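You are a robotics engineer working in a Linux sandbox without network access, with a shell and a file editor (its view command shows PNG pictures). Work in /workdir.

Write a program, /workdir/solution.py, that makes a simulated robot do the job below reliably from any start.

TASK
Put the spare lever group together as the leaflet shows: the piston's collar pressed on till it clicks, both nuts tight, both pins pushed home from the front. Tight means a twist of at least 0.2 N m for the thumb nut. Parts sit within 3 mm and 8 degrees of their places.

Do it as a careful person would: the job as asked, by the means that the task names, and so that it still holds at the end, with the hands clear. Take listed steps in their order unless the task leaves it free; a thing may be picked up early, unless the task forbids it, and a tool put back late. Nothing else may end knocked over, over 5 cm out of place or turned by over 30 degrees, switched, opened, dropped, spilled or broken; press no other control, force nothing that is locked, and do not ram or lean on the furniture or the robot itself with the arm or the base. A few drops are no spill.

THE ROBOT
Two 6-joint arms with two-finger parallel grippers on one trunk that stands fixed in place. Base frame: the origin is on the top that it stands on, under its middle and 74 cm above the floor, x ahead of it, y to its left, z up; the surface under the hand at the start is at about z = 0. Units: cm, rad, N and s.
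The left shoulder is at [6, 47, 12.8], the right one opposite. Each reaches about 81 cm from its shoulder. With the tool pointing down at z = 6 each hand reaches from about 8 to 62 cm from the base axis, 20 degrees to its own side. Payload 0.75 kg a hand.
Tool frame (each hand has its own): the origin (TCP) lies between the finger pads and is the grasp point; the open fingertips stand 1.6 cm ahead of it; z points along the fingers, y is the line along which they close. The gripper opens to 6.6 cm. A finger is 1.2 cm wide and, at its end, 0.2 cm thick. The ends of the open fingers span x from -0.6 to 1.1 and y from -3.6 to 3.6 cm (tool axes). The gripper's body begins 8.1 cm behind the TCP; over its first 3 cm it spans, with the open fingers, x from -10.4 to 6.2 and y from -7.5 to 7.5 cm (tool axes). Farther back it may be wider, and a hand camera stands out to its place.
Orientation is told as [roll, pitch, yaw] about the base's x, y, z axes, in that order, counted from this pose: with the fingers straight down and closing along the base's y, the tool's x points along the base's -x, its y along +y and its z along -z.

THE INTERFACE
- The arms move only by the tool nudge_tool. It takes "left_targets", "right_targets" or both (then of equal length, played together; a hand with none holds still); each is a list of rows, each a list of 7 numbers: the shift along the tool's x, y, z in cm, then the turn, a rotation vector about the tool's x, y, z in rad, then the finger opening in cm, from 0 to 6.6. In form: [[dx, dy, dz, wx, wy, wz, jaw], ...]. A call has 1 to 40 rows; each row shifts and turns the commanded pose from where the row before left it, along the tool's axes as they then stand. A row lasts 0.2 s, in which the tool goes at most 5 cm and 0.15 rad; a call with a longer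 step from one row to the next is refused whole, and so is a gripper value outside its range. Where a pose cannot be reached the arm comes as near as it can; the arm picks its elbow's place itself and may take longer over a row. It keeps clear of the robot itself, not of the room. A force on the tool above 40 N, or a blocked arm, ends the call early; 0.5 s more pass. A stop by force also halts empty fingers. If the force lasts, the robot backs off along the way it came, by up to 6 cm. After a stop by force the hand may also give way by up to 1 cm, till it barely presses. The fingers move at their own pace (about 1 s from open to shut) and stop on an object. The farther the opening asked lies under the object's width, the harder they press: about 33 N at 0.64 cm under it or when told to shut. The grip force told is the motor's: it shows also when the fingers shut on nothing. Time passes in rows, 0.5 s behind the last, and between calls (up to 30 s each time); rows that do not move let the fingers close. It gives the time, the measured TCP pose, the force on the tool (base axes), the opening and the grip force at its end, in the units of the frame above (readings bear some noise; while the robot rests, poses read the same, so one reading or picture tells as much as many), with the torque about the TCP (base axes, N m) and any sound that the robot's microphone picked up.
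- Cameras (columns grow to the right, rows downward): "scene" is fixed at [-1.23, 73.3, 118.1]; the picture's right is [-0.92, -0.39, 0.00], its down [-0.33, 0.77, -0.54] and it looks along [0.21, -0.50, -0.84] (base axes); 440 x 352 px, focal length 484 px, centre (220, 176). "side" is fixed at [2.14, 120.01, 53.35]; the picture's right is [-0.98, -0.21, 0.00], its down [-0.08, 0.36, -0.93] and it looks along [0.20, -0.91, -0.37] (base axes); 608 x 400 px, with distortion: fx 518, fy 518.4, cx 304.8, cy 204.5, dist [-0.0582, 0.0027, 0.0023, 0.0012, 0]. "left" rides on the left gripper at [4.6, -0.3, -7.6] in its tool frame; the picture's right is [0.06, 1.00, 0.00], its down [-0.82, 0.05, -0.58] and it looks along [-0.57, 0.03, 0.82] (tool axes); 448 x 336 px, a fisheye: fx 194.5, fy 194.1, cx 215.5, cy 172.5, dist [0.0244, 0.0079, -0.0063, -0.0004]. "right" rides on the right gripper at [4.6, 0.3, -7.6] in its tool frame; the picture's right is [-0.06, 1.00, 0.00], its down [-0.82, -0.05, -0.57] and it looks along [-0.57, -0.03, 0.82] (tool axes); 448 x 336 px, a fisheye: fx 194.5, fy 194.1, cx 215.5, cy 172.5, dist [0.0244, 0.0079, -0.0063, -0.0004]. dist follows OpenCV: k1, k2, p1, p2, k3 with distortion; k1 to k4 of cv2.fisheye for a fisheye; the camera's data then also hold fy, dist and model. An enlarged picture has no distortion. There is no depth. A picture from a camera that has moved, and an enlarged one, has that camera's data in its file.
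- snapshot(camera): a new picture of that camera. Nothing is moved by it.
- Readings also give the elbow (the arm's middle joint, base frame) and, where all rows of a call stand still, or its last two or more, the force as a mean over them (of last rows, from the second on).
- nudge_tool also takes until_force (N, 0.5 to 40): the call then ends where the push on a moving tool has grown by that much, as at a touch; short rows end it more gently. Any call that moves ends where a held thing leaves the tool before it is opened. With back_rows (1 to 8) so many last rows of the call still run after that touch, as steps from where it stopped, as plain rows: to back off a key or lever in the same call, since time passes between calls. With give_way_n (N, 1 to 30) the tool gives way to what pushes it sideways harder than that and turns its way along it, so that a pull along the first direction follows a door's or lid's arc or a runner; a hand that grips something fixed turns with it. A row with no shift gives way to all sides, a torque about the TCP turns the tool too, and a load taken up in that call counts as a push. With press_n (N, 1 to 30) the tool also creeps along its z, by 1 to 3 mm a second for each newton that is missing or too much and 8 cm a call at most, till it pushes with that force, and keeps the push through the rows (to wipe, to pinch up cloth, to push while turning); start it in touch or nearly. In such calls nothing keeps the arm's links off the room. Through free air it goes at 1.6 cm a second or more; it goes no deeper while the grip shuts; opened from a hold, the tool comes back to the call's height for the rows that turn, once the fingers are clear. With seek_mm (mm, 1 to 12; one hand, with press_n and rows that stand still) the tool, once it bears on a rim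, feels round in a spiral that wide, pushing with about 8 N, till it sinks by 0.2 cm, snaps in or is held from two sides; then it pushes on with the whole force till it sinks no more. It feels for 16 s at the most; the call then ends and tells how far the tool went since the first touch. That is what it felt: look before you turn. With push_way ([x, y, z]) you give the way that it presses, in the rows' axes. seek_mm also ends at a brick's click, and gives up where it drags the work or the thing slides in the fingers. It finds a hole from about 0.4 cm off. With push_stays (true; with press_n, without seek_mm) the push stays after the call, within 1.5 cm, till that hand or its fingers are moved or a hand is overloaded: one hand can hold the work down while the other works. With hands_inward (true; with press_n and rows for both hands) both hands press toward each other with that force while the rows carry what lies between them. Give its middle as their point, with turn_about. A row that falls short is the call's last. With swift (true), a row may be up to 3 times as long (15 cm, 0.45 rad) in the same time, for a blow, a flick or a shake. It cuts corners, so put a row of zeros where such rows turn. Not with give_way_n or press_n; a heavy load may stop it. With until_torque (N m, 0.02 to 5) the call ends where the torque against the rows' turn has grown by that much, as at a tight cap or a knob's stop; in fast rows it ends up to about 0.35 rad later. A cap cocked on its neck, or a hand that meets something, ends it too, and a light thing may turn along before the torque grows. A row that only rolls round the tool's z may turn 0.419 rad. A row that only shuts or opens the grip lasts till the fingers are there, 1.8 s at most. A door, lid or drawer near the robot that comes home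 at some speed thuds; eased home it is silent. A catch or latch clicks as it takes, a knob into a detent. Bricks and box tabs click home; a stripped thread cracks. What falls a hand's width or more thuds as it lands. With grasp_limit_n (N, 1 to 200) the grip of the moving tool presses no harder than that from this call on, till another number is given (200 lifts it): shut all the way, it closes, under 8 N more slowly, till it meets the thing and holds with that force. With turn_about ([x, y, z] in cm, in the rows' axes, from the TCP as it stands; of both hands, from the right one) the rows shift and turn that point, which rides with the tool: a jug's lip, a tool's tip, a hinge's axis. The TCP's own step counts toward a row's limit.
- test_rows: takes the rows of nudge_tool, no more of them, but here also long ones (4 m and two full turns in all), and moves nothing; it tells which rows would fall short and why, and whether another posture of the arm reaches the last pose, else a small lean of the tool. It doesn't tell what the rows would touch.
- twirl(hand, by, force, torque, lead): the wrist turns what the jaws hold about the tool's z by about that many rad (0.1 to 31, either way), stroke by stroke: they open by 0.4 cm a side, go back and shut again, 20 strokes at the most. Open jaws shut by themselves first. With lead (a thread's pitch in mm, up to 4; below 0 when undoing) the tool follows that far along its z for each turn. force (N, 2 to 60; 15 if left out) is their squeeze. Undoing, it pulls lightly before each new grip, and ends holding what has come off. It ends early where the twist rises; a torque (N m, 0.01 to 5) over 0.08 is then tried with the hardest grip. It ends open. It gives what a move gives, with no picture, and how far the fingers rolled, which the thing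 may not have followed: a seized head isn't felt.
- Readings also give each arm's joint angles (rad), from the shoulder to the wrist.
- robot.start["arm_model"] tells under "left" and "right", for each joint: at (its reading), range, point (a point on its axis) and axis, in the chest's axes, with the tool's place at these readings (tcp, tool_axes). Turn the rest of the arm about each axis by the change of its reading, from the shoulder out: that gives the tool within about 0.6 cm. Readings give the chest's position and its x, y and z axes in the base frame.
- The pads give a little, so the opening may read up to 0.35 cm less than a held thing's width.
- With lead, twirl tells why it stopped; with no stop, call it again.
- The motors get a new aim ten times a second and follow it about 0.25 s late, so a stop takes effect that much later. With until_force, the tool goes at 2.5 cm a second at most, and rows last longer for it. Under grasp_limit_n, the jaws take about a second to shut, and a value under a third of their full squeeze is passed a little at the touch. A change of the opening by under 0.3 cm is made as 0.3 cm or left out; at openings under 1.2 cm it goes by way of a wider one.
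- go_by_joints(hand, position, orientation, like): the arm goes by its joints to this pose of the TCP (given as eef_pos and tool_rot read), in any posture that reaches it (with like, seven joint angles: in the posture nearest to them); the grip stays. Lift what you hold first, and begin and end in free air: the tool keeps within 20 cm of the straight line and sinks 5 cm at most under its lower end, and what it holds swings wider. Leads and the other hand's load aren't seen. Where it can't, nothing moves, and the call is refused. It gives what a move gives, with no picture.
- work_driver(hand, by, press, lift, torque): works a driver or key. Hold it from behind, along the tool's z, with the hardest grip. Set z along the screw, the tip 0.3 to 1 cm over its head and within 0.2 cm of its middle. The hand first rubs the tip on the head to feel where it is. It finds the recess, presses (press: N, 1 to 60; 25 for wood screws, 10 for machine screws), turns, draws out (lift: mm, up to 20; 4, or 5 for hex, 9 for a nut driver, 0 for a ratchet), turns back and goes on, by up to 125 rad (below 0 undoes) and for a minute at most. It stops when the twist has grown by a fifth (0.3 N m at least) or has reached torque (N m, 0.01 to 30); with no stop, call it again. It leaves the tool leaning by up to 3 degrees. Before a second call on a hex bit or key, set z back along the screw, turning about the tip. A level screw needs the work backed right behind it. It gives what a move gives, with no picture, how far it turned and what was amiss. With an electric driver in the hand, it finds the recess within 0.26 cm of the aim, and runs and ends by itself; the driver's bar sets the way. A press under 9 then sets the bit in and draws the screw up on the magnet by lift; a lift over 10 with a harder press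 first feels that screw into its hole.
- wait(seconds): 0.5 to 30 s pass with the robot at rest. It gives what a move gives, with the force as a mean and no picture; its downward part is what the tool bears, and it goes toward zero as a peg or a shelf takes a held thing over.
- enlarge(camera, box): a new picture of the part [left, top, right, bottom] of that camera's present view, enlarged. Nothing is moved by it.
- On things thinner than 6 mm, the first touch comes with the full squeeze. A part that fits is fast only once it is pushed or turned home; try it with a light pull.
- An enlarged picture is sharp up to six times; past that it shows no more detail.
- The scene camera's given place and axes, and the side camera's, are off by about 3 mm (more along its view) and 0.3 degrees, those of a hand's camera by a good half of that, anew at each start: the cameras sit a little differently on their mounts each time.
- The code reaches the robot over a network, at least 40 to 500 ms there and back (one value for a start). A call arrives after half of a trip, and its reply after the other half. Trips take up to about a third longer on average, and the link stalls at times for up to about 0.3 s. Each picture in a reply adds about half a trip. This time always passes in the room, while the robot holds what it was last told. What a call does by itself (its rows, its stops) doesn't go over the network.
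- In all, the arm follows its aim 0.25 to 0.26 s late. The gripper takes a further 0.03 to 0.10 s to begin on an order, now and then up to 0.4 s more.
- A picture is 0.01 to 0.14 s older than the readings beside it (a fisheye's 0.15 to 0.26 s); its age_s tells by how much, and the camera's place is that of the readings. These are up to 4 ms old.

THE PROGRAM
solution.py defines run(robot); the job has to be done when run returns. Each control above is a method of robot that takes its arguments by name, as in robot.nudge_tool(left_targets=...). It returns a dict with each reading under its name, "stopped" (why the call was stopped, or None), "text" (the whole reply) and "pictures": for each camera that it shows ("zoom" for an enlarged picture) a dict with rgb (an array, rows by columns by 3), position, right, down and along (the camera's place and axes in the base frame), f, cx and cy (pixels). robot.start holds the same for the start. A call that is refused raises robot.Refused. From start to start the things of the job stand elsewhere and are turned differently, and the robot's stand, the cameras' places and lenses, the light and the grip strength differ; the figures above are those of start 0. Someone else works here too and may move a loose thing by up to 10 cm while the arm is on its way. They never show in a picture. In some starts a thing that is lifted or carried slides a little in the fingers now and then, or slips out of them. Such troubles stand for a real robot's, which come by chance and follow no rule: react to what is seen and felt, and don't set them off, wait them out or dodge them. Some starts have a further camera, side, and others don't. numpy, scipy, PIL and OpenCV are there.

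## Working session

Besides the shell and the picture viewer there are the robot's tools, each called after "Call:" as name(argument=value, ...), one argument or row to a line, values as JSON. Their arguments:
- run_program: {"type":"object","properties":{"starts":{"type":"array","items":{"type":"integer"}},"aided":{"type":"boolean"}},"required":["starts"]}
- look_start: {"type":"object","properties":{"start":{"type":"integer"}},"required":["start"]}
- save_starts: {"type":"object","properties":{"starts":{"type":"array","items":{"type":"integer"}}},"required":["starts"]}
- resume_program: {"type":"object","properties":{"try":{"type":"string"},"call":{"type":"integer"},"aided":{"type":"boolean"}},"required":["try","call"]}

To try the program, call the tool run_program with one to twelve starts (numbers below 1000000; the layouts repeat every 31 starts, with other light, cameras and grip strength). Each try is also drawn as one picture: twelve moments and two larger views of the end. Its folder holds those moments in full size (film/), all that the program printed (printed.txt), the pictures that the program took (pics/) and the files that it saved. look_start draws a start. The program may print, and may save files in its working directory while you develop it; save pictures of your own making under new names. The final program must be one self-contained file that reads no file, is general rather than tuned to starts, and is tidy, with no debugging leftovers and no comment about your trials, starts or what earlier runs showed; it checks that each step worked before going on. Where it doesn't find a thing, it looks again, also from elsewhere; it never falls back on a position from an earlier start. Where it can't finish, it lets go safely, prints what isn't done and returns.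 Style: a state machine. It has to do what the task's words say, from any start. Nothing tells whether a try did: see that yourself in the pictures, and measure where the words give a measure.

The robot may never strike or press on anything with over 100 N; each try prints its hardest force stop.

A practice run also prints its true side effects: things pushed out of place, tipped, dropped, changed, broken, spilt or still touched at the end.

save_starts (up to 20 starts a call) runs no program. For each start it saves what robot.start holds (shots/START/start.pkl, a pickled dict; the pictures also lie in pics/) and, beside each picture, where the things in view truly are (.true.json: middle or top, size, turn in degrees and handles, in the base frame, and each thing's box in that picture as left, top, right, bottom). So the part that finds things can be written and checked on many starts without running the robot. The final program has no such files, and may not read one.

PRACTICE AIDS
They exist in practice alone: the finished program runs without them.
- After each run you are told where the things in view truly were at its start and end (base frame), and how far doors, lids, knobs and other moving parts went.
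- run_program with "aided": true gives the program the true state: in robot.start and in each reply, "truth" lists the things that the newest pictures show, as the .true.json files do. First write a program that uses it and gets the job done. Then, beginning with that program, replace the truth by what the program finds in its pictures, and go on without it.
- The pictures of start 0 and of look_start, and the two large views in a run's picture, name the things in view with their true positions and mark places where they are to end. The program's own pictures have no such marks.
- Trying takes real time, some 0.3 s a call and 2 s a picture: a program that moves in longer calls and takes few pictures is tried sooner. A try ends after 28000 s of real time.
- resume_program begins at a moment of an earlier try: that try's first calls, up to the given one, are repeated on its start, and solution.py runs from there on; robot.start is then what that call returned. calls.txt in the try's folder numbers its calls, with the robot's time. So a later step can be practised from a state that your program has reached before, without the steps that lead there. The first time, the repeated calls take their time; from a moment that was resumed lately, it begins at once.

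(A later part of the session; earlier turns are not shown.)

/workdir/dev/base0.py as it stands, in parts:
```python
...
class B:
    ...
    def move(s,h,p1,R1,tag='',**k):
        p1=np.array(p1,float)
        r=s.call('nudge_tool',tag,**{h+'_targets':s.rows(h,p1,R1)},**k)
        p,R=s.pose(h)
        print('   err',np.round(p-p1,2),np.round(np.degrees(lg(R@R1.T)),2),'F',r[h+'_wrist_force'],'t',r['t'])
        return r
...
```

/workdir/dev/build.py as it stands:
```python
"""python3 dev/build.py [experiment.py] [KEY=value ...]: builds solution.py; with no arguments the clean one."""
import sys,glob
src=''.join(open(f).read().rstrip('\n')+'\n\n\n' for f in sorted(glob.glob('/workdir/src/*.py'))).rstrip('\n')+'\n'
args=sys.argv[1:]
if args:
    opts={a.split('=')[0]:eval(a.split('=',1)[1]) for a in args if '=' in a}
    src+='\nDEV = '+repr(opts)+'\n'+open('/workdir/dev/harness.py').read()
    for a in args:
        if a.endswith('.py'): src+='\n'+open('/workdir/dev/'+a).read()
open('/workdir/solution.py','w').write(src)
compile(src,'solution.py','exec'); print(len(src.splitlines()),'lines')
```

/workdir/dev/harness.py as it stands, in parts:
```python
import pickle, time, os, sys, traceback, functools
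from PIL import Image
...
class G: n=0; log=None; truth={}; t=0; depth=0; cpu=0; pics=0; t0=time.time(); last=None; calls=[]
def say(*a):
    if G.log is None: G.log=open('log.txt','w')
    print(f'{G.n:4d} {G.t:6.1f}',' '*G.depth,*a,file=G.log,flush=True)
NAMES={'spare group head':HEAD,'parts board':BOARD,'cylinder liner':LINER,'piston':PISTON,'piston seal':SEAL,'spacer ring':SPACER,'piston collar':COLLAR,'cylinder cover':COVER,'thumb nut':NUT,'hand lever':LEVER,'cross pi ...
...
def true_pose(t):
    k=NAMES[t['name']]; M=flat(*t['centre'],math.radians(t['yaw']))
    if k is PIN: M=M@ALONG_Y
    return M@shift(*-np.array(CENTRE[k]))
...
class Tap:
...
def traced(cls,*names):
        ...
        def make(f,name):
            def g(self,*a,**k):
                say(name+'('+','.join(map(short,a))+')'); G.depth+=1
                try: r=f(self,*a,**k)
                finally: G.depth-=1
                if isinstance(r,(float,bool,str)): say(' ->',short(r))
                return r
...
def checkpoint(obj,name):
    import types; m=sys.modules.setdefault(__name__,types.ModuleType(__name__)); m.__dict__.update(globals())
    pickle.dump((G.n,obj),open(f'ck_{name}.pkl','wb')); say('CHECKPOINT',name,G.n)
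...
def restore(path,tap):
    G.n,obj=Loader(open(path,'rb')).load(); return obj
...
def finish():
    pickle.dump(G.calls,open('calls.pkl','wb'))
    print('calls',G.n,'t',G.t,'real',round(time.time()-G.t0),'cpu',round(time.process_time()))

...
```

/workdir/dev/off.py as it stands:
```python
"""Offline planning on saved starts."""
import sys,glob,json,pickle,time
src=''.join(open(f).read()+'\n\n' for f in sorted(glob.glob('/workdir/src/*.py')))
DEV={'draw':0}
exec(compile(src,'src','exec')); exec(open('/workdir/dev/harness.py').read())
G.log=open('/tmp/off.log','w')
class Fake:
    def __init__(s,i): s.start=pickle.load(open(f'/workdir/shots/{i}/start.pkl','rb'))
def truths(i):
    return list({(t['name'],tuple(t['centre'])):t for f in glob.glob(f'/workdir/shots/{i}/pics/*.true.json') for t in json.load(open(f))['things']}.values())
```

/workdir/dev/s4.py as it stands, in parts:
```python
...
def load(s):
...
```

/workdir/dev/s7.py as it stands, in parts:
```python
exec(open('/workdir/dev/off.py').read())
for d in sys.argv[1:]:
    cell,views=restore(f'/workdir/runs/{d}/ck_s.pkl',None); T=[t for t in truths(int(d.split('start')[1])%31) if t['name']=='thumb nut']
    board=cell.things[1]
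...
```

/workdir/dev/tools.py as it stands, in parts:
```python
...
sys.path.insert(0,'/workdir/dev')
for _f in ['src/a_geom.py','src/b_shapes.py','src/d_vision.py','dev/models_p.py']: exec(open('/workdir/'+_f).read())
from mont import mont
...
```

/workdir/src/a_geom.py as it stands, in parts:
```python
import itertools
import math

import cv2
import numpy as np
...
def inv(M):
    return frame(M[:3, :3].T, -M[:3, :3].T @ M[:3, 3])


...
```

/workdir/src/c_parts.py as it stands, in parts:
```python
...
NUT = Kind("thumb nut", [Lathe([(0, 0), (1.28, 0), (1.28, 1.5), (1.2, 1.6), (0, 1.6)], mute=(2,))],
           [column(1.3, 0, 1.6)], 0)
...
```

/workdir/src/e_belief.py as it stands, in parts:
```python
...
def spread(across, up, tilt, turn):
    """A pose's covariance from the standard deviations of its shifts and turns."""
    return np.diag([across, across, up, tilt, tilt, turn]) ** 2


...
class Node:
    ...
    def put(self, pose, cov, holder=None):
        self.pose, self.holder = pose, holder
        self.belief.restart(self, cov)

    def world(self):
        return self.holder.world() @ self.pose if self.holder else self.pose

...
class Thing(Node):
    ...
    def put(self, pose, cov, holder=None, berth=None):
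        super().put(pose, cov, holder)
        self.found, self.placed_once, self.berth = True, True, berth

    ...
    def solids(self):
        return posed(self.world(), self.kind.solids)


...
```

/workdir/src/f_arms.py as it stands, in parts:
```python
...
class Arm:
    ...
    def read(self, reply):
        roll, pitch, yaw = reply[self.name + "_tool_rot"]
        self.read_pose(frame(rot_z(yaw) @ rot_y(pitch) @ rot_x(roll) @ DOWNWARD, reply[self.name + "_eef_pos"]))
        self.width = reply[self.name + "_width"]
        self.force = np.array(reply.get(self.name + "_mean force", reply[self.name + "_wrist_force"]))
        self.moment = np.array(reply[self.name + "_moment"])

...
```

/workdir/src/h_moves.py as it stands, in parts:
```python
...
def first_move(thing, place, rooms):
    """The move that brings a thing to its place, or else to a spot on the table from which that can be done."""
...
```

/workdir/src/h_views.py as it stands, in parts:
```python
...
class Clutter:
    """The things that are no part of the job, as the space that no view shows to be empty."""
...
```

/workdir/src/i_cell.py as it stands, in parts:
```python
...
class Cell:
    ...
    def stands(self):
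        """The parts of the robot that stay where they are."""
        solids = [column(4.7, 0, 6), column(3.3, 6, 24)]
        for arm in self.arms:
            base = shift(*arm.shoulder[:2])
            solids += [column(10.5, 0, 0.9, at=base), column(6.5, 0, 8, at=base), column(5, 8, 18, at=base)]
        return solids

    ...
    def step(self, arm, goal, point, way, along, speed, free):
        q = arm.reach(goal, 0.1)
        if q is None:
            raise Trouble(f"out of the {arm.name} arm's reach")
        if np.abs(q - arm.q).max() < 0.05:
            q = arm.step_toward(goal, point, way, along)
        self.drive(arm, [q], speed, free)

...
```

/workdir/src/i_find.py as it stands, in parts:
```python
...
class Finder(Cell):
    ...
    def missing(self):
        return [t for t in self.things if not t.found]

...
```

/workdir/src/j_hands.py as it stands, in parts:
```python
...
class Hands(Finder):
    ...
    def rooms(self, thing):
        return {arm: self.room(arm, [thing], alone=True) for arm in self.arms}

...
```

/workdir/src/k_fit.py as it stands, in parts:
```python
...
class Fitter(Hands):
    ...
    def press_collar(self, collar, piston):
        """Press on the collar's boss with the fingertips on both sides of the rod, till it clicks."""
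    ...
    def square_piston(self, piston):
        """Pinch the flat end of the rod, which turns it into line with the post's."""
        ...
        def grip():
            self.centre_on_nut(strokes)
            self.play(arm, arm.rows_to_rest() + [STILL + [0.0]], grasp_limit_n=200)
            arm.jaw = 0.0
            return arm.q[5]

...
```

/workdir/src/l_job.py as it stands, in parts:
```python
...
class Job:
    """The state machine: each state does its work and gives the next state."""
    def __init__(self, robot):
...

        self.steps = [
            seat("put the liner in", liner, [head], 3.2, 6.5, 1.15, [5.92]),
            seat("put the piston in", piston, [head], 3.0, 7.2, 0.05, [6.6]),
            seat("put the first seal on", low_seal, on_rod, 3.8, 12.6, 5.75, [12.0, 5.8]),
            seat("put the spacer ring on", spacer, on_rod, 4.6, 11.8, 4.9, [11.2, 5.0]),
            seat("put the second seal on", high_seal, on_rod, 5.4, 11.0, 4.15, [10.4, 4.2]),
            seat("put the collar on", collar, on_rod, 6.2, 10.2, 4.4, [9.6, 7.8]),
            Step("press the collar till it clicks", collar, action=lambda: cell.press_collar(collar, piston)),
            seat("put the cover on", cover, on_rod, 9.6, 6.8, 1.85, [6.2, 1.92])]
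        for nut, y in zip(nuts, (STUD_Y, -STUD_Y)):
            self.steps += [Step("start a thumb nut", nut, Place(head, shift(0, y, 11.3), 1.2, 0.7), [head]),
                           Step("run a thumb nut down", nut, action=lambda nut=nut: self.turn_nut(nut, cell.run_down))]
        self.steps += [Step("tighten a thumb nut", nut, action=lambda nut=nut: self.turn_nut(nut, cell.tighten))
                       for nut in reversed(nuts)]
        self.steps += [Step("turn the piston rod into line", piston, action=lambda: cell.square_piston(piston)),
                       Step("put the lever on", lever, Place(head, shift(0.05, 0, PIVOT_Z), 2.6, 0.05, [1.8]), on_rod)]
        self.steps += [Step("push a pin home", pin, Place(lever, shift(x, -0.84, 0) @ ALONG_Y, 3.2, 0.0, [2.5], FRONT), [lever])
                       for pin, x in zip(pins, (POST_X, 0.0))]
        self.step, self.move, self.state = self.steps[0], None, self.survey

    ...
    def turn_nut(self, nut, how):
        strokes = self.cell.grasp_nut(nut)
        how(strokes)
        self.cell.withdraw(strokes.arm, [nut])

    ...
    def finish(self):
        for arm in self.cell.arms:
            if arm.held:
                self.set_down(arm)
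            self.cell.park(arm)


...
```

```bash
cd /workdir; python3 - <<'E'
import re
p='src/l_job.py'; s=open(p).read()
s=s.replace("action=lambda: cell.press_collar(collar, piston))","action=partial(cell.press_collar, collar, piston))")
s=s.replace("action=lambda nut=nut: self.turn_nut(nut, cell.run_down))","action=partial(self.turn_nut, nut, cell.run_down))")
s=s.replace("action=lambda nut=nut: self.turn_nut(nut, cell.tighten))","action=partial(self.turn_nut, nut, cell.tighten))")
s=s.replace("action=lambda: cell.square_piston(piston))","action=partial(cell.square_piston, piston))")
open(p,'w').write(s)
p='src/a_geom.py'; s=open(p).read()
s=s.replace("import math\n","import math\nfrom functools import partial\n",1)
open(p,'w').write(s)
p='dev/harness.py'; s=open(p).read()
s=s.replace("""            def g(self,*a,**k):
                say(name""","""            @functools.wraps(f)
            def g(self,*a,**k):
                say(name""")
s+='''
traced(Hands,'sight','draw_out','retreat','check_load','approach')
traced(Fitter,'stand_over','push_on','press_collar','press_cover','square_piston','start_nut','grasp_nut','run_down','tighten')
traced(Finder,'still_there','sight_tongue','check_table')
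traced(Cell,'shove')
'''
open(p,'w').write(s)
E
cat > dev/x7.py <<'E'
_print=print
def print(*a):
    say('PRINT',*a); _print(f'[{G.n}]',*a)
def state_traced(name):
    f=getattr(Job,name)
    @functools.wraps(f)
    def g(self):
        if name=='choose' and DEV.get('ck',1):
            k=sum(s.done for s in self.steps)
            if k!=getattr(G,'k',-1) and not self.cell.missing():
                G.k=k; self.state=self.choose; checkpoint(self,f'{k:02d}')
                if k>=DEV.get('stop',99): return None
        if name!='choose': say('STATE',name,'|',self.step.text,f'| real {time.time()-G.t0:.0f} cpu {time.process_time():.0f}')
        try: r=f(self)
        except Trouble: say(''.join(traceback.format_exc().splitlines(True)[-12:])); raise
        if name=='fetch': say('PLAN',self.move.arm.name,f'cost {self.move.cost:.2f} grip {self.move.grip.cost:.2f}','home' if self.move.place is self.step.place else 'RELAY')
        return r
    setattr(Job,name,g)
for n in ('survey','choose','search','fetch','fit','check','fasten','recover','finish'): state_traced(n)
def run(robot):
    tap=Tap(robot)
    try:
        if DEV.get('from_'):
            job=restore(DEV['from_'],tap); job.cell.robot=tap; G.last=robot.start; G.k=sum(s.done for s in job.steps)
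        else: job=Job(tap)
        job.run()
    except Exception:
        say(traceback.format_exc()); _print(traceback.format_exc()[-600:])
    finish()
E
python3 dev/build.py x7.py
cat > dev/p1.py <<'E'
exec(open('/workdir/dev/off.py').read())
# plan all steps offline from true poses and the real clutter map
for d in sys.argv[1:]:
    cell0,views=restore(f'/workdir/runs/{d}/ck_s.pkl',None); lay=int(d.split('start')[1])%31
    job=Job(Fake(lay)); cell=job.cell; T=truths(lay); used=[]
    for t in cell.things[:10]:
        c=[x for x in T if NAMES.get(x['name']) is t.kind and not any(x is u for u in used)]
        if not c: print('no',t.kind.name); continue
        used.append(c[0]); P=true_pose(c[0]); b=cell.things[1]
        t.put(inv(b.world())@P,spread(.1,.1,.01,.01),b) if t.kind is NUT else t.put(P,spread(.1,.1,.01,.01))
    cell.clutter=Clutter(views,cell0.stands()+cell0.solids()+cell.solids()); line=d
    for s in job.steps:
        if s.place:
            t0=time.time(); m=first_move(s.thing,s.place,cell.rooms(s.thing))
            line+=f" {s.thing.kind.name[:4]}:"+(f"{m.arm.name[0]}{m.cost:.1f}{'' if m.place is s.place else 'R'}" if m else 'NONE')+f"({time.time()-t0:.0f})"
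            s.thing.put(s.place.pose,spread(.1,.1,.01,.01),s.place.holder,s.place)
    print(line)
E
python3 dev/p1.py 040_start12 040_start17 040_start19 040_start25 040_start26 040_start4
```

```text
2564 lines
040_start12 line:l0.0(0) pist:l0.3(0) seal:l0.0(0) spac:l0.1(0) seal:l0.0(0) coll:l0.0(0) cove:r2.8(1) thum:l1.6(0) thum:r0.8(0) leve:r0.1R(1) pin:r0.3(0) pin:r0.3(0)
no parts board
040_start17 line:l0.0(0) pist:l1.3(1) seal:l0.1(0) spac:l0.3(0) seal:l0.1(0) coll:l0.0(0) cove:r3.0(2) thum:r0.0(0) thum:r0.1(0) leve:l1.9(0) pin:NONE(10) pin:r1.8(1)
no parts board
040_start19 line:l0.0(0) pist:l0.2(0) seal:l0.0(0) spac:l0.0(0) seal:l0.0(0) coll:l0.0(0) cove:r2.8R(12) thum:r2.1(0) thum:r0.8(0) leve:l0.9(0) pin:NONE(9) pin:r0.4(0)
no parts board
040_start25 line:l1.0(0) pist:l2.7(0) seal:l0.9(0) spac:l0.8(0) seal:l0.8(0) coll:l0.8(0) cove:r2.8(0) thum:r0.3(0) thum:r2.4(0) leve:l0.7R(1) pin:NONE(7) pin:NONE(5)
040_start26 line:l0.2(0) pist:l0.7(0) seal:l0.0(0) spac:l0.0(0) seal:l0.0(0) coll:l0.0(0) cove:r0.0R(2) thum:r0.9(0) thum:r0.4(0) leve:r0.4(0) pin:r0.4(0) pin:r0.4(0)
040_start4 line:l0.1(0) pist:l1.4(1) seal:l0.0(0) spac:l0.3(0) seal:l0.0(0) coll:l0.0(0) cove:l3.7(1) thum:r1.4(0) thum:r0.8(0) leve:r0.7(0) pin:r0.4(0) pin:r0.3(0)
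```

Call:
run_program(
  starts=[0,4,12,26],
  aided=true,
)

```text
start 0: the program crashed; ended at 0 s after 0 calls; force stops 0; side effects: none; picture: runs/041_start0/film.png
truly, at the start (base frame, cm): spare group head middle [27.0, 6.0, 7.9], turned 89.0 degrees; cylinder liner middle [47.2, 15.1, 3.2], turned 58.0 degrees; piston middle [42.8, 34.7, 6.4], turned -104.0 degrees; piston seal middle [23.0, 31.2, 0.4], turned -112.0 degrees; piston seal middle [28.5, 39.6, 0.4], turned -136.0 degrees; spacer ring middle [39.2, 6.1, 0.4], turned 13.0 degrees; cylinder cover middle [29.2, -18.7, 2.3], turned -63.0 degrees; hand lever middle [42.4, -19.5, 3.9], turned -63.0 degrees; cross pin middle [36.0, -26.0, 3.4], turned -63.0 degrees; cross pin middle [38.2, -30.4, 3.4], turned -63.0 degrees; piston collar middle [34.5, 25.3, 0.8], turned -52.0 degrees; thumb nut middle [26.9, -29.9, 1.6], turned -63.0 degrees; thumb nut middle [31.8, -35.2, 1.6], turned 98.0 degrees; parts board middle [34.3, -23.4, 2.4], turned -63.0 degrees; lever group leaflet middle [64.3, 2.2, 13.3], turned -91.0 degrees; mill crank middle [41.6, 49.2, 16.3], turned -90.0 degrees
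truly, at the end (base frame, cm): spare group head middle [27.0, 6.0, 7.9], turned 89.0 degrees; cylinder liner middle [47.2, 15.1, 3.2], turned 58.0 degrees; piston middle [42.8, 34.7, 6.4], turned -104.0 degrees; piston seal middle [23.0, 31.2, 0.4], turned -112.0 degrees; piston seal middle [28.5, 39.6, 0.4], turned -136.0 degrees; spacer ring middle [39.2, 6.1, 0.4], turned 13.0 degrees; cylinder cover middle [29.2, -18.7, 2.3], turned -63.0 degrees; hand lever middle [42.4, -19.5, 3.9], turned -63.0 degrees; cross pin middle [36.0, -26.0, 3.4], turned -63.0 degrees; cross pin middle [38.2, -30.4, 3.4], turned -63.0 degrees; piston collar middle [34.5, 25.3, 0.8], turned -52.0 degrees; thumb nut middle [26.9, -29.9, 1.6], turned -63.0 degrees; thumb nut middle [31.8, -35.2, 1.6], turned 98.0 degrees; parts board middle [34.3, -23.4, 2.4], turned -63.0 degrees; lever group leaflet middle [64.3, 2.2, 13.3], turned -91.0 degrees; mill crank middle [41.6, 49.2, 16.3], turned -90.0 degrees
Traceback (most recent call last):
  File "solution.py", line 2561, in run
    job.run()
    ~~~~~~~^^
  File "solution.py", line 2256, in run
    self.state = self.state()
                 ~~~~~~~~~~^^
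  File "solution.py", line 2548, in g
    if name!='choose': say('STATE',name,'|',self.step.text,f'| real {time.time()-G.t0:.0f} cpu {time.process_time():.0f}')
                       ~~~^^^^^^^^^^^^^^^^^^^^^^^^^^^^^^^^^^^^^^^^^^^^^^^^^^^^^^^^^^^^^^^^^^^^^^^^^^^^^^^^^^^^^^^^^^^^^^^^
  File "solution.py", line 2387, in say
    print(f'{G.n:4d} {G.t:6.1f}',' '*G.depth,*a,file=G.log,flush=True)
    ~~~~~^^^^^^^^^^^^^^^^^^^^^^^^^^^^^^^^^^^^^^^^^^^^^^^^^^^^^^^^^^^^^
TypeError: print() got an unexpected keyword argument 'file'

During handling of the above exception, another exception occurred:

Traceback (most recent call last):
  File "solution.py", line 2563, in run
    say(traceback.format_exc()); _print(traceback.format_exc()[-600:])
    ~~~^^^^^^^^^^^^^^^^^^^^^^^^
  File "solution.py", line 2387, in say
    print(f'{G.n:4d} {G.t:6.1f}',' '*G.depth,*a,file=G.log,flush=True)
    ~~~~~^^^^^^^^^^^^^^^^^^^^^^^^^^^^^^^^^^^^^^^^^^^^^^^^^^^^^^^^^^^^^
TypeError: print() got an unexpected keyword argument 'file'

start 4: the program crashed; ended at 0 s after 0 calls; force stops 0; side effects: none; picture: runs/041_start4/film.png
truly, at the start (base frame, cm): spare group head middle [30.5, 7.2, 7.9], turned -99.0 degrees; cylinder liner middle [44.3, 16.4, 3.2], turned -71.0 degrees; piston middle [49.2, 34.8, 6.4], turned -64.0 degrees; piston seal middle [23.7, 31.1, 0.4], turned 146.0 degrees; piston seal middle [17.0, 0.6, 0.4], turned -157.0 degrees; spacer ring middle [45.0, 5.6, 0.4], turned 44.0 degrees; cylinder cover middle [27.8, -16.8, 2.3], turned -109.0 degrees; hand lever middle [36.5, -26.8, 3.9], turned -109.0 degrees; cross pin middle [27.4, -26.8, 3.4], turned -109.0 degrees; cross pin middle [25.8, -31.5, 3.4], turned -109.0 degrees; piston collar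 middle [32.0, 26.3, 0.8], turned 108.0 degrees; thumb nut middle [18.2, -23.1, 1.6], turned -109.0 degrees; thumb nut middle [16.3, -28.8, 1.6], turned -109.0 degrees; parts board middle [28.0, -23.8, 2.4], turned -109.0 degrees; lever group leaflet middle [62.7, -1.2, 13.3], turned -91.0 degrees; mill crank middle [41.6, 49.2, 16.3], turned -90.0 degrees
truly, at the end (base frame, cm): spare group head middle [30.5, 7.2, 7.9], turned -99.0 degrees; cylinder liner middle [44.3, 16.4, 3.2], turned -71.0 degrees; piston middle [49.2, 34.8, 6.4], turned -64.0 degrees; piston seal middle [23.7, 31.1, 0.4], turned 146.0 degrees; piston seal middle [17.0, 0.6, 0.4], turned -157.0 degrees; spacer ring middle [45.0, 5.6, 0.4], turned 44.0 degrees; cylinder cover middle [27.8, -16.8, 2.3], turned -109.0 degrees; hand lever middle [36.5, -26.8, 3.9], turned -109.0 degrees; cross pin middle [27.4, -26.8, 3.4], turned -109.0 degrees; cross pin middle [25.8, -31.5, 3.4], turned -109.0 degrees; piston collar middle [32.0, 26.3, 0.8], turned 108.0 degrees; thumb nut middle [18.2, -23.1, 1.6], turned -109.0 degrees; thumb nut middle [16.3, -28.8, 1.6], turned -109.0 degrees; parts board middle [28.0, -23.8, 2.4], turned -109.0 degrees; lever group leaflet middle [62.7, -1.2, 13.3], turned -91.0 degrees; mill crank middle [41.6, 49.2, 16.3], turned -90.0 degrees
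Traceback (most recent call last):
  File "solution.py", line 2561, in run
    job.run()
    ~~~~~~~^^
  File "solution.py", line 2256, in run
    self.state = self.state()
                 ~~~~~~~~~~^^
  File "solution.py", line 2548, in g
    if name!='choose': say('STATE',name,'|',self.step.text,f'| real {time.time()-G.t0:.0f} cpu {time.process_time():.0f}')
                       ~~~^^^^^^^^^^^^^^^^^^^^^^^^^^^^^^^^^^^^^^^^^^^^^^^^^^^^^^^^^^^^^^^^^^^^^^^^^^^^^^^^^^^^^^^^^^^^^^^^
  File "solution.py", line 2387, in say
    print(f'{G.n:4d} {G.t:6.1f}',' '*G.depth,*a,file=G.log,flush=True)
    ~~~~~^^^^^^^^^^^^^^^^^^^^^^^^^^^^^^^^^^^^^^^^^^^^^^^^^^^^^^^^^^^^^
TypeError: print() got an unexpected keyword argument 'file'

During handling of the above exception, another exception occurred:

Traceback (most recent call last):
  File "solution.py", line 2563, in run
    say(traceback.format_exc()); _print(traceback.format_exc()[-600:])
    ~~~^^^^^^^^^^^^^^^^^^^^^^^^
  File "solution.py", line 2387, in say
    print(f'{G.n:4d} {G.t:6.1f}',' '*G.depth,*a,file=G.log,flush=True)
    ~~~~~^^^^^^^^^^^^^^^^^^^^^^^^^^^^^^^^^^^^^^^^^^^^^^^^^^^^^^^^^^^^^
TypeError: print() got an unexpected keyword argument 'file'

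start 12: the program crashed; ended at 0 s after 0 calls; force stops 0; side effects: none; picture: runs/041_start12/film.png
truly, at the start (base frame, cm): spare group head middle [39.3, 6.4, 7.9], turned -74.0 degrees; cylinder liner middle [29.6, 23.5, 3.2], turned 173.0 degrees; piston middle [46.1, 31.8, 6.4], turned -139.0 degrees; piston seal middle [29.0, 37.8, 0.4], turned 118.0 degrees; piston seal middle [9.7, 15.1, 0.4], turned 73.0 degrees; spacer ring middle [24.2, 12.1, 0.4], turned -131.0 degrees; cylinder cover middle [28.6, -12.9, 2.3], turned -91.0 degrees; hand lever middle [40.0, -19.7, 3.9], turned -91.0 degrees; cross pin middle [31.4, -22.5, 3.4], turned -91.0 degrees; cross pin middle [31.3, -27.5, 3.4], turned -91.0 degrees; piston collar middle [40.7, 24.3, 0.8], turned -97.0 degrees; thumb nut middle [20.0, -21.4, 1.6], turned 146.0 degrees; thumb nut middle [21.4, -27.8, 1.6], turned -91.0 degrees; parts board middle [31.0, -19.5, 2.4], turned -91.0 degrees; mill crank middle [41.6, 49.2, 16.3], turned -90.0 degrees; lever group leaflet middle [62.0, 0.5, 13.3], turned -85.0 degrees
truly, at the end (base frame, cm): spare group head middle [39.3, 6.4, 7.9], turned -74.0 degrees; cylinder liner middle [29.6, 23.5, 3.2], turned 173.0 degrees; piston middle [46.1, 31.8, 6.4], turned -139.0 degrees; piston seal middle [29.0, 37.8, 0.4], turned 118.0 degrees; piston seal middle [9.7, 15.1, 0.4], turned 73.0 degrees; spacer ring middle [24.2, 12.1, 0.4], turned -131.0 degrees; cylinder cover middle [28.6, -12.9, 2.3], turned -91.0 degrees; hand lever middle [40.0, -19.7, 3.9], turned -91.0 degrees; cross pin middle [31.4, -22.5, 3.4], turned -91.0 degrees; cross pin middle [31.3, -27.5, 3.4], turned -91.0 degrees; piston collar middle [40.7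, 24.3, 0.8], turned -97.0 degrees; thumb nut middle [20.0, -21.4, 1.6], turned 146.0 degrees; thumb nut middle [21.4, -27.8, 1.6], turned -91.0 degrees; parts board middle [31.0, -19.5, 2.4], turned -91.0 degrees; mill crank middle [41.6, 49.2, 16.3], turned -90.0 degrees; lever group leaflet middle [62.0, 0.5, 13.3], turned -85.0 degrees
Traceback (most recent call last):
  File "solution.py", line 2561, in run
    job.run()
    ~~~~~~~^^
  File "solution.py", line 2256, in run
    self.state = self.state()
                 ~~~~~~~~~~^^
  File "solution.py", line 2548, in g
    if name!='choose': say('STATE',name,'|',self.step.text,f'| real {time.time()-G.t0:.0f} cpu {time.process_time():.0f}')
                       ~~~^^^^^^^^^^^^^^^^^^^^^^^^^^^^^^^^^^^^^^^^^^^^^^^^^^^^^^^^^^^^^^^^^^^^^^^^^^^^^^^^^^^^^^^^^^^^^^^^
  File "solution.py", line 2387, in say
    print(f'{G.n:4d} {G.t:6.1f}',' '*G.depth,*a,file=G.log,flush=True)
    ~~~~~^^^^^^^^^^^^^^^^^^^^^^^^^^^^^^^^^^^^^^^^^^^^^^^^^^^^^^^^^^^^^
TypeError: print() got an unexpected keyword argument 'file'

During handling of the above exception, another exception occurred:

Traceback (most recent call last):
  File "solution.py", line 2563, in run
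    say(traceback.format_exc()); _print(traceback.format_exc()[-600:])
    ~~~^^^^^^^^^^^^^^^^^^^^^^^^
  File "solution.py", line 2387, in say
    print(f'{G.n:4d} {G.t:6.1f}',' '*G.depth,*a,file=G.log,flush=True)
    ~~~~~^^^^^^^^^^^^^^^^^^^^^^^^^^^^^^^^^^^^^^^^^^^^^^^^^^^^^^^^^^^^^
TypeError: print() got an unexpected keyword argument 'file'

start 26: the program crashed; ended at 0 s after 0 calls; force stops 0; side effects: none; picture: runs/041_start26/film.png
truly, at the start (base frame, cm): spare group head middle [30.5, 3.4, 7.9], turned -97.0 degrees; cylinder liner middle [40.3, 21.3, 3.2], turned -108.0 degrees; piston middle [43.4, 34.2, 6.4], turned 19.0 degrees; piston seal middle [14.7, 12.0, 0.4], turned 95.0 degrees; piston seal middle [13.2, 26.6, 0.4], turned -2.0 degrees; spacer ring middle [26.4, 35.5, 0.4], turned -110.0 degrees; cylinder cover middle [27.0, -18.6, 2.3], turned -90.0 degrees; hand lever middle [38.5, -25.2, 3.9], turned -90.0 degrees; cross pin middle [29.9, -28.1, 3.4], turned -90.0 degrees; cross pin middle [29.9, -33.1, 3.4], turned -90.0 degrees; piston collar middle [24.8, 23.4, 0.8], turned -59.0 degrees; thumb nut middle [20.0, -27.6, 1.6], turned -90.0 degrees; thumb nut middle [20.0, -33.6, 1.6], turned -90.0 degrees; parts board middle [29.5, -25.1, 2.4], turned -90.0 degrees; lever group leaflet middle [56.8, 1.5, 13.3], turned -89.0 degrees
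truly, at the end (base frame, cm): spare group head middle [30.5, 3.4, 7.9], turned -97.0 degrees; cylinder liner middle [40.3, 21.3, 3.2], turned -108.0 degrees; piston middle [43.4, 34.2, 6.4], turned 19.0 degrees; piston seal middle [14.7, 12.0, 0.4], turned 95.0 degrees; piston seal middle [13.2, 26.6, 0.4], turned -2.0 degrees; spacer ring middle [26.4, 35.5, 0.4], turned -110.0 degrees; cylinder cover middle [27.0, -18.6, 2.3], turned -90.0 degrees; hand lever middle [38.5, -25.2, 3.9], turned -90.0 degrees; cross pin middle [29.9, -28.1, 3.4], turned -90.0 degrees; cross pin middle [29.9, -33.1, 3.4], turned -90.0 degrees; piston collar middle [24.8, 23.4, 0.8], turned -59.0 degrees; thumb nut middle [20.0, -27.6, 1.6], turned -90.0 degrees; thumb nut middle [20.0, -33.6, 1.6], turned -90.0 degrees; parts board middle [29.5, -25.1, 2.4], turned -90.0 degrees; lever group leaflet middle [56.8, 1.5, 13.3], turned -89.0 degrees
Traceback (most recent call last):
  File "solution.py", line 2561, in run
    job.run()
    ~~~~~~~^^
  File "solution.py", line 2256, in run
    self.state = self.state()
                 ~~~~~~~~~~^^
  File "solution.py", line 2548, in g
    if name!='choose': say('STATE',name,'|',self.step.text,f'| real {time.time()-G.t0:.0f} cpu {time.process_time():.0f}')
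                       ~~~^^^^^^^^^^^^^^^^^^^^^^^^^^^^^^^^^^^^^^^^^^^^^^^^^^^^^^^^^^^^^^^^^^^^^^^^^^^^^^^^^^^^^^^^^^^^^^^^
  File "solution.py", line 2387, in say
    print(f'{G.n:4d} {G.t:6.1f}',' '*G.depth,*a,file=G.log,flush=True)
    ~~~~~^^^^^^^^^^^^^^^^^^^^^^^^^^^^^^^^^^^^^^^^^^^^^^^^^^^^^^^^^^^^^
TypeError: print() got an unexpected keyword argument 'file'

During handling of the above exception, another exception occurred:

Traceback (most recent call last):
  File "solution.py", line 2563, in run
    say(traceback.format_exc()); _print(traceback.format_exc()[-600:])
    ~~~^^^^^^^^^^^^^^^^^^^^^^^^
  File "solution.py", line 2387, in say
    print(f'{G.n:4d} {G.t:6.1f}',' '*G.depth,*a,file=G.log,flush=True)
    ~~~~~^^^^^^^^^^^^^^^^^^^^^^^^^^^^^^^^^^^^^^^^^^^^^^^^^^^^^^^^^^^^^
TypeError: print() got an unexpected keyword argument 'file'
```

```bash
cd /workdir; sed -i "s/^    print(f'{G.n:4d} {G.t:6.1f}',' '\*G.depth,\*a,file=G.log,flush=True)/    builtins.print(f'{G.n:4d} {G.t:6.1f}',' '*G.depth,*a,file=G.log,flush=True)/; s/^import pickle, time, os, sys, traceback, functools/import pickle, time, os, sys, traceback, functools, builtins/; s/^    print('calls',G.n/    builtins.print('calls',G.n/" dev/harness.py; python3 dev/build.py x7.py
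cat > dev/smoke.py <<'E'
"""Runs solution.py against a robot that refuses its first call: catches errors in the wiring."""
import runpy,pickle,os
os.makedirs('/tmp/smoke',exist_ok=True); os.chdir('/tmp/smoke')
class R:
    start=pickle.load(open('/workdir/shots/0/start.pkl','rb'))
    class Refused(Exception): pass
    def nudge_tool(s,**k): raise KeyError('first call reached')
try: runpy.run_path('/workdir/solution.py')['run'](R())
except KeyError as e: print(e)
E
python3 dev/smoke.py 2>&1 | tail -3; which pyflakes ruff flake8 2>/dev/null; python3 -c "import pyflakes" 2>&1
```

```text
2564 lines
KeyError: 'first call reached'

calls 0 t 0 real 0 cpu 1
Traceback (most recent call last):
  File "<string>", line 1, in <module>
    import pyflakes
ModuleNotFoundError: No module named 'pyflakes'
```

```bash
cd /workdir; cat > dev/lint.py <<'E'
"""Undefined global names and unused top-level names / methods in the clean build."""
import ast,glob,builtins,re,symtable
src=''.join(open(f).read().rstrip('\n')+'\n\n\n' for f in sorted(glob.glob('/workdir/src/*.py')))
tree=ast.parse(src); top=symtable.symtable(src,'s','exec')
defined={s.get_name() for s in top.get_symbols() if s.is_assigned() or s.is_imported() or s.is_namespace()}|set(dir(builtins))
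def walk(t):
    for s in t.get_symbols():
        if s.is_referenced() and s.is_global() and s.get_name() not in defined: print('undefined',s.get_name(),'in',t.get_name())
        if t.get_type()=='function' and s.is_local() and s.is_assigned() and not s.is_referenced() and not s.get_name().startswith(('_','.')) and not any(s.get_name() in [x.get_name() for x in c.get_symbols()] for c in t.get_children()): print('unused local',s.get_name(),'in',t.get_name())
    for c in t.get_children(): walk(c)
walk(top)
names=[n.name for n in ast.walk(tree) if isinstance(n,(ast.FunctionDef,ast.ClassDef))]+[s.get_name() for s in top.get_symbols() if s.is_assigned() or s.is_imported()]
for n in sorted(set(names)):
    if len(re.findall(r'\b'+n+r'\b',src))<2 and not n.startswith('__'): print('unused',n)
stored={n.attr for n in ast.walk(tree) if isinstance(n,ast.Attribute) and isinstance(n.ctx,ast.Store)}|set(names)|{t.id for c in ast.walk(tree) if isinstance(c,ast.ClassDef) for a in c.body if isinstance(a,ast.Assign) for t in ast.walk(a) if isinstance(t,ast.Name)}
for n in ast.walk(tree):
    if isinstance(n,ast.Attribute) and isinstance(n.value,ast.Name) and n.value.id in('self','cell','arm','thing','step','place','move','strokes','view','camera','nut','grip','stand') and n.attr not in stored: print('unknown attr',n.value.id,n.attr,n.lineno)
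for i,l in enumerate(src.splitlines()):
    if len(l)>130: print('long',i+1,len(l))
E
python3 dev/lint.py
```

```text
unused local h in solid_skin
unused local image in gradient
unused local uv in edge_slopes
unused local gain in slide
unused local tangents in unsure_steps
unused local here in free_way
unused local pull in detours
unused local rise in detours
unused local height in detours
unused local local in overlap
unused local seen in sight_tongue
unused local picture in look
unused local ends in withdraw
unused local hand in retreat
unused local room in turning_stand
unused LINER_TOP
long 1957 132
```

Call:
run_program(
  starts=[0,4,12,26],
  aided=true,
)

```text
start 0: the program ran to its end; ended at 495 s after 690 calls; force stops 0; side effects: none; picture: runs/042_start0/film.png
truly, at the start (base frame, cm): spare group head middle [27.0, 6.0, 7.9], turned 89.0 degrees; cylinder liner middle [47.2, 15.1, 3.2], turned 58.0 degrees; piston middle [42.8, 34.7, 6.4], turned -104.0 degrees; piston seal middle [23.0, 31.2, 0.4], turned -112.0 degrees; piston seal middle [28.5, 39.6, 0.4], turned -136.0 degrees; spacer ring middle [39.2, 6.1, 0.4], turned 13.0 degrees; cylinder cover middle [29.2, -18.7, 2.3], turned -63.0 degrees; hand lever middle [42.4, -19.5, 3.9], turned -63.0 degrees; cross pin middle [36.0, -26.0, 3.4], turned -63.0 degrees; cross pin middle [38.2, -30.4, 3.4], turned -63.0 degrees; piston collar middle [34.5, 25.3, 0.8], turned -52.0 degrees; thumb nut middle [26.9, -29.9, 1.6], turned -63.0 degrees; thumb nut middle [31.8, -35.2, 1.6], turned 98.0 degrees; parts board middle [34.3, -23.4, 2.4], turned -63.0 degrees; lever group leaflet middle [64.3, 2.2, 13.3], turned -91.0 degrees; mill crank middle [41.6, 49.2,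 16.3], turned -90.0 degrees
truly, at the end (base frame, cm): spare group head middle [27.0, 6.0, 7.9], turned 89.0 degrees; cylinder liner middle [47.2, 15.1, 3.2], turned 58.0 degrees; piston middle [42.8, 34.7, 6.4], turned -104.0 degrees; piston seal middle [23.0, 31.2, 0.4], turned -112.0 degrees; piston seal middle [28.5, 39.6, 0.4], turned -136.0 degrees; spacer ring middle [39.2, 6.1, 0.4], turned 13.0 degrees; cylinder cover middle [29.2, -18.7, 2.3], turned -63.0 degrees; hand lever middle [42.4, -19.5, 3.9], turned -63.0 degrees; cross pin middle [36.0, -26.0, 3.4], turned -63.0 degrees; cross pin middle [38.2, -30.4, 3.4], turned -63.0 degrees; piston collar middle [34.5, 25.3, 0.8], turned -52.0 degrees; thumb nut middle [26.9, -29.9, 1.6], turned -63.0 degrees; thumb nut middle [31.8, -35.2, 1.6], turned 98.0 degrees; mill crank middle [41.6, 49.2, 16.3], turned -90.0 degrees; crank nut middle [41.6, 53.4, 16.3], turned -90.0 degrees; mill hopper middle [41.6, 53.4, 11.5], turned -90.0 degrees
[183] Trouble while trying to put the liner in: not found: thumb nut, thumb nut
[267] Trouble while trying to put the liner in: not found: thumb nut, thumb nut
[351] Trouble while trying to put the liner in: not found: thumb nut, thumb nut
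[435] Trouble while trying to put the liner in: not found: thumb nut, thumb nut
[519] Trouble while trying to put the liner in: not found: thumb nut, thumb nut
[605] Trouble while trying to put the liner in: not found: thumb nut, thumb nut
[689] Trouble while trying to put the liner in: not found: thumb nut, thumb nut
[690] Not done: put the liner in; put the piston in; put the first seal on; put the spacer ring on; put the second seal on; put the collar on; press the collar till it clicks; put the cover on; start a thumb nut; run a thumb nut down; start a thumb nut; run a thumb nut down; tighten a thumb nut; tighten a thumb nut; turn the piston rod into line; put the lever on; push a pin home; push a pin home
calls 690 t 494.6 real 449 cpu 70

start 4: the program ran to its end; ended at 478 s after 610 calls; force stops 0; side effects: none; picture: runs/042_start4/film.png
truly, at the start (base frame, cm): spare group head middle [30.5, 7.2, 7.9], turned -99.0 degrees; cylinder liner middle [44.3, 16.4, 3.2], turned -71.0 degrees; piston middle [49.2, 34.8, 6.4], turned -64.0 degrees; piston seal middle [23.7, 31.1, 0.4], turned 146.0 degrees; piston seal middle [17.0, 0.6, 0.4], turned -157.0 degrees; spacer ring middle [45.0, 5.6, 0.4], turned 44.0 degrees; cylinder cover middle [27.8, -16.8, 2.3], turned -109.0 degrees; hand lever middle [36.5, -26.8, 3.9], turned -109.0 degrees; cross pin middle [27.4, -26.8, 3.4], turned -109.0 degrees; cross pin middle [25.8, -31.5, 3.4], turned -109.0 degrees; piston collar middle [32.0, 26.3, 0.8], turned 108.0 degrees; thumb nut middle [18.2, -23.1, 1.6], turned -109.0 degrees; thumb nut middle [16.3, -28.8, 1.6], turned -109.0 degrees; parts board middle [28.0, -23.8, 2.4], turned -109.0 degrees; lever group leaflet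 middle [62.7, -1.2, 13.3], turned -91.0 degrees; mill crank middle [41.6, 49.2, 16.3], turned -90.0 degrees
truly, at the end (base frame, cm): spare group head middle [30.5, 7.2, 7.9], turned -99.0 degrees; cylinder liner middle [44.3, 16.4, 3.2], turned -71.0 degrees; piston middle [49.2, 34.8, 6.4], turned -64.0 degrees; piston seal middle [23.7, 31.1, 0.4], turned 146.0 degrees; piston seal middle [17.0, 0.6, 0.4], turned -157.0 degrees; spacer ring middle [45.0, 5.6, 0.4], turned 44.0 degrees; cylinder cover middle [27.8, -16.8, 2.3], turned -109.0 degrees; hand lever middle [36.5, -26.8, 3.9], turned -109.0 degrees; cross pin middle [27.4, -26.8, 3.4], turned -109.0 degrees; cross pin middle [25.8, -31.5, 3.4], turned -109.0 degrees; piston collar middle [32.0, 26.3, 0.8], turned 108.0 degrees; thumb nut middle [18.2, -23.1, 1.6], turned -109.0 degrees; thumb nut middle [16.3, -28.8, 1.6], turned -109.0 degrees; mill crank middle [41.6, 49.2, 16.3], turned -90.0 degrees; crank nut middle [41.6, 53.4, 16.3], turned -90.0 degrees; mill hopper middle [41.6, 53.4, 11.5], turned -90.0 degrees
[165] Trouble while trying to put the liner in: not found: thumb nut, thumb nut
[239] Trouble while trying to put the liner in: not found: thumb nut, thumb nut
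[313] Trouble while trying to put the liner in: not found: thumb nut, thumb nut
[387] Trouble while trying to put the liner in: not found: thumb nut, thumb nut
[461] Trouble while trying to put the liner in: not found: thumb nut, thumb nut
[535] Trouble while trying to put the liner in: not found: thumb nut, thumb nut
[609] Trouble while trying to put the liner in: not found: thumb nut, thumb nut
[610] Not done: put the liner in; put the piston in; put the first seal on; put the spacer ring on; put the second seal on; put the collar on; press the collar till it clicks; put the cover on; start a thumb nut; run a thumb nut down; start a thumb nut; run a thumb nut down; tighten a thumb nut; tighten a thumb nut; turn the piston rod into line; put the lever on; push a pin home; push a pin home
calls 610 t 477.5 real 413 cpu 71

start 12: the program ran to its end; ended at 109 s after 192 calls; force stops 0; side effects: none; picture: runs/042_start12/film.png
truly, at the start (base frame, cm): spare group head middle [39.3, 6.4, 7.9], turned -74.0 degrees; cylinder liner middle [29.6, 23.5, 3.2], turned 173.0 degrees; piston middle [46.1, 31.8, 6.4], turned -139.0 degrees; piston seal middle [29.0, 37.8, 0.4], turned 118.0 degrees; piston seal middle [9.7, 15.1, 0.4], turned 73.0 degrees; spacer ring middle [24.2, 12.1, 0.4], turned -131.0 degrees; cylinder cover middle [28.6, -12.9, 2.3], turned -91.0 degrees; hand lever middle [40.0, -19.7, 3.9], turned -91.0 degrees; cross pin middle [31.4, -22.5, 3.4], turned -91.0 degrees; cross pin middle [31.3, -27.5, 3.4], turned -91.0 degrees; piston collar middle [40.7, 24.3, 0.8], turned -97.0 degrees; thumb nut middle [20.0, -21.4, 1.6], turned 146.0 degrees; thumb nut middle [21.4, -27.8, 1.6], turned -91.0 degrees; parts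 board middle [31.0, -19.5, 2.4], turned -91.0 degrees; mill crank middle [41.6, 49.2, 16.3], turned -90.0 degrees; lever group leaflet middle [62.0, 0.5, 13.3], turned -85.0 degrees
truly, at the end (base frame, cm): spare group head middle [39.3, 6.4, 7.9], turned -74.0 degrees; cylinder liner middle [29.6, 23.5, 3.2], turned 173.0 degrees; piston middle [46.1, 31.8, 6.4], turned -139.0 degrees; piston seal middle [29.0, 37.8, 0.4], turned 118.0 degrees; piston seal middle [9.7, 15.1, 0.4], turned 73.0 degrees; spacer ring middle [24.2, 12.1, 0.4], turned -131.0 degrees; cylinder cover middle [28.6, -12.9, 2.3], turned -91.0 degrees; hand lever middle [40.0, -19.7, 3.9], turned -91.0 degrees; cross pin middle [31.4, -22.5, 3.4], turned -91.0 degrees; cross pin middle [31.3, -27.5, 3.4], turned -91.0 degrees; piston collar middle [40.7, 24.3, 0.8], turned -97.0 degrees; thumb nut middle [20.0, -21.4, 1.6], turned 146.0 degrees; thumb nut middle [21.4, -27.8, 1.6], turned -91.0 degrees; mill crank middle [41.6, 49.2, 16.3], turned -90.0 degrees; crank nut middle [41.6, 53.4, 16.3], turned -90.0 degrees; mill hopper middle [41.6, 53.4, 11.5], turned -90.0 degrees
[114] Trouble while trying to put the liner in: no free way for the left arm
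[127] Trouble while trying to put the liner in: no free way for the left arm
[140] Trouble while trying to put the liner in: no free way for the left arm
[153] Trouble while trying to put the liner in: no free way for the left arm
[166] Trouble while trying to put the liner in: no free way for the left arm
[179] Trouble while trying to put the liner in: no free way for the left arm
[192] Trouble while trying to put the liner in: no free way for the left arm
[192] Not done: put the liner in; put the piston in; put the first seal on; put the spacer ring on; put the second seal on; put the collar on; press the collar till it clicks; put the cover on; start a thumb nut; run a thumb nut down; start a thumb nut; run a thumb nut down; tighten a thumb nut; tighten a thumb nut; turn the piston rod into line; put the lever on; push a pin home; push a pin home
calls 192 t 90.1 real 132 cpu 28

start 26: the program ran to its end; ended at 196 s after 202 calls; force stops 0; side effects: none; picture: runs/042_start26/film.png
truly, at the start (base frame, cm): spare group head middle [30.5, 3.4, 7.9], turned -97.0 degrees; cylinder liner middle [40.3, 21.3, 3.2], turned -108.0 degrees; piston middle [43.4, 34.2, 6.4], turned 19.0 degrees; piston seal middle [14.7, 12.0, 0.4], turned 95.0 degrees; piston seal middle [13.2, 26.6, 0.4], turned -2.0 degrees; spacer ring middle [26.4, 35.5, 0.4], turned -110.0 degrees; cylinder cover middle [27.0, -18.6, 2.3], turned -90.0 degrees; hand lever middle [38.5, -25.2, 3.9], turned -90.0 degrees; cross pin middle [29.9, -28.1, 3.4], turned -90.0 degrees; cross pin middle [29.9, -33.1, 3.4], turned -90.0 degrees; piston collar middle [24.8, 23.4, 0.8], turned -59.0 degrees; thumb nut middle [20.0, -27.6, 1.6], turned -90.0 degrees; thumb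 nut middle [20.0, -33.6, 1.6], turned -90.0 degrees; parts board middle [29.5, -25.1, 2.4], turned -90.0 degrees; lever group leaflet middle [56.8, 1.5, 13.3], turned -89.0 degrees
truly, at the end (base frame, cm): spare group head middle [30.5, 3.4, 7.9], turned -97.0 degrees; cylinder liner middle [40.3, 21.3, 3.2], turned -108.0 degrees; piston middle [43.4, 34.2, 6.4], turned 19.0 degrees; piston seal middle [14.7, 12.0, 0.4], turned 95.0 degrees; piston seal middle [13.2, 26.6, 0.4], turned -2.0 degrees; spacer ring middle [26.4, 35.5, 0.4], turned -110.0 degrees; cylinder cover middle [27.0, -18.6, 2.3], turned -90.0 degrees; hand lever middle [38.5, -25.2, 3.9], turned -90.0 degrees; cross pin middle [29.9, -28.1, 3.4], turned -90.0 degrees; cross pin middle [29.9, -33.1, 3.4], turned -90.0 degrees; piston collar middle [24.8, 23.4, 0.8], turned -59.0 degrees; thumb nut middle [20.0, -27.6, 1.6], turned -90.0 degrees; thumb nut middle [20.0, -33.6, 1.6], turned -90.0 degrees; mill crank middle [36.6, 49.2, 16.3], turned -90.0 degrees; crank nut middle [36.6, 53.4, 16.3], turned -90.0 degrees; mill hopper middle [36.6, 53.4, 11.5], turned -90.0 degrees
[106] Trouble while trying to put the liner in: no free way for the left arm
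[122] Trouble while trying to put the liner in: no free way for the left arm
[138] Trouble while trying to put the liner in: no free way for the left arm
[154] Trouble while trying to put the liner in: no free way for the left arm
[170] Trouble while trying to put the liner in: no free way for the left arm
[186] Trouble while trying to put the liner in: no free way for the left arm
[202] Trouble while trying to put the liner in: no free way for the left arm
[202] Not done: put the liner in; put the piston in; put the first seal on; put the spacer ring on; put the second seal on; put the collar on; press the collar till it clicks; put the cover on; start a thumb nut; run a thumb nut down; start a thumb nut; run a thumb nut down; tighten a thumb nut; tighten a thumb nut; turn the piston rod into line; put the lever on; push a pin home; push a pin home
calls 202 t 130.8 real 169 cpu 35
```

```bash
cd /workdir; grep -v ' \. nudge' runs/042_start0/log.txt | sed -n 1,400p | grep -n -i 'nut\|board\|STATE\|station' | cut -c1-190 | head -70; echo; tail -22 runs/042_start12/log.txt | cut -c1-200; ls runs/042_start12/*.pkl
```

```text
1:   0    0.0  STATE survey | put the liner in | real 0 cpu 0
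3:   0    0.0   go_to_station(left,0)
9:   7   13.4   go_to_station(right,0)
22:  16   23.6    still_there(scene,parts board)
24:  16   23.6    spot(scene,parts board)
25:  17   23.6        rate scene parts board [ 34.32 -23.93] 0.64 edges 0.66
26:  17   23.6       see parts board OK score 0.81 n 742 chi 2.1 off [-0.   -0.1  -0.22] [-0.  0. -0.] sd 5.07  cpu 0.1
65:  20   23.6    still_there(scene,thumb nut)
67:  20   23.6    spot(scene,thumb nut)
69:  21   23.6    spot(scene,thumb nut,parts board)
71:  21   23.6    still_there(scene,thumb nut)
73:  21   23.6    spot(scene,thumb nut)
75:  22   23.6    spot(scene,thumb nut,parts board)
106:  25   23.6    still_there(side,thumb nut)
108:  25   23.6    spot(side,thumb nut)
110:  26   23.6    spot(side,thumb nut,parts board)
112:  26   23.6    still_there(side,thumb nut)
114:  26   23.6    spot(side,thumb nut)
116:  27   23.6    spot(side,thumb nut,parts board)
119:  27   23.6    go_to_station(right,0)
120:  27   23.6   go_to_station(left,0)
138:  31   23.6    still_there(left,thumb nut)
140:  31   23.6    spot(left,thumb nut)
142:  31   23.6    still_there(left,thumb nut)
144:  31   23.6    spot(left,thumb nut)
151:  32   23.6    still_there(scene,thumb nut)
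153:  32   23.6    spot(scene,thumb nut)
155:  33   23.6    spot(scene,thumb nut,parts board)
157:  33   23.6    still_there(scene,thumb nut)
159:  33   23.6    spot(scene,thumb nut)
161:  34   23.6    spot(scene,thumb nut,parts board)
164:  34   23.6    go_to_station(right,0)
165:  34   23.6   go_to_station(left,1)
179:  38   39.5    still_there(left,thumb nut)
181:  38   39.5    spot(left,thumb nut)
183:  38   39.5    still_there(left,thumb nut)
185:  38   39.5    spot(left,thumb nut)
188:  38   39.5    go_to_station(right,0)
189:  38   39.5   go_to_station(left,2)
198:  45   44.9    still_there(left,thumb nut)
200:  45   44.9    spot(left,thumb nut)
202:  45   44.9    still_there(left,thumb nut)
204:  45   44.9    spot(left,thumb nut)
207:  46   44.9    still_there(scene,thumb nut)
209:  46   44.9    spot(scene,thumb nut)
211:  47   44.9    spot(scene,thumb nut,parts board)
213:  47   44.9    still_there(scene,thumb nut)
215:  47   44.9    spot(scene,thumb nut)
217:  48   44.9    spot(scene,thumb nut,parts board)
220:  48   44.9    go_to_station(right,0)
221:  48   44.9   go_to_station(left,3)
228:  54   50.2    still_there(left,thumb nut)
230:  54   50.2    spot(left,thumb nut)
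232:  54   50.2    still_there(left,thumb nut)
234:  54   50.2    spot(left,thumb nut)
237:  54   50.2    go_to_station(right,0)
238:  54   50.2   go_to_station(left,4)
243:  58   55.7    still_there(left,thumb nut)
245:  58   55.7    spot(left,thumb nut)
247:  58   55.7    still_there(left,thumb nut)
249:  58   55.7    spot(left,thumb nut)
252:  59   55.7    still_there(scene,thumb nut)
254:  59   55.7    spot(scene,thumb nut)
256:  60   55.7    spot(scene,thumb nut,parts board)
258:  60   55.7    still_there(scene,thumb nut)
260:  60   55.7    spot(scene,thumb nut)
262:  61   55.7    spot(scene,thumb nut,parts board)
265:  61   55.7    go_to_station(right,0)
266:  61   55.7   go_to_station(left,5)
272:  66   60.2    still_there(left,thumb nut)

  File "solution.py", line 1652, in go_to_station
    self.travel(arm, q)
    ~~~~~~~~~~~^^^^^^^^
  File "solution.py", line 2449, in g
    try: r=f(self,*a,**k)
           ~^^^^^^^^^^^^^
  File "solution.py", line 1513, in travel
    raise Trouble(f"no free way for the {arm.name} arm")
<run_path>.Trouble: no free way for the left arm

 192   90.1  PRINT Trouble while trying to put the liner in: no free way for the left arm
 192   90.1  STATE recover | put the liner in | real 132 cpu 28
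 192   90.1  check_load(left)
 192   90.1  retreat(left)
 192   90.1  check_load(right)
 192   90.1  retreat(right)
 192   90.1  STATE finish | put the liner in | real 132 cpu 28
 192   90.1  park(left)
 192   90.1   go_to_station(left,0)
 192   90.1  park(right)
 192   90.1   go_to_station(right,0)
 192   90.1  PRINT Not done: put the liner in; put the piston in; put the first seal on; put the spacer ring on; put the second seal on; put the collar on; press the collar till it clicks; put the cov
runs/042_start12/calls.pkl
```

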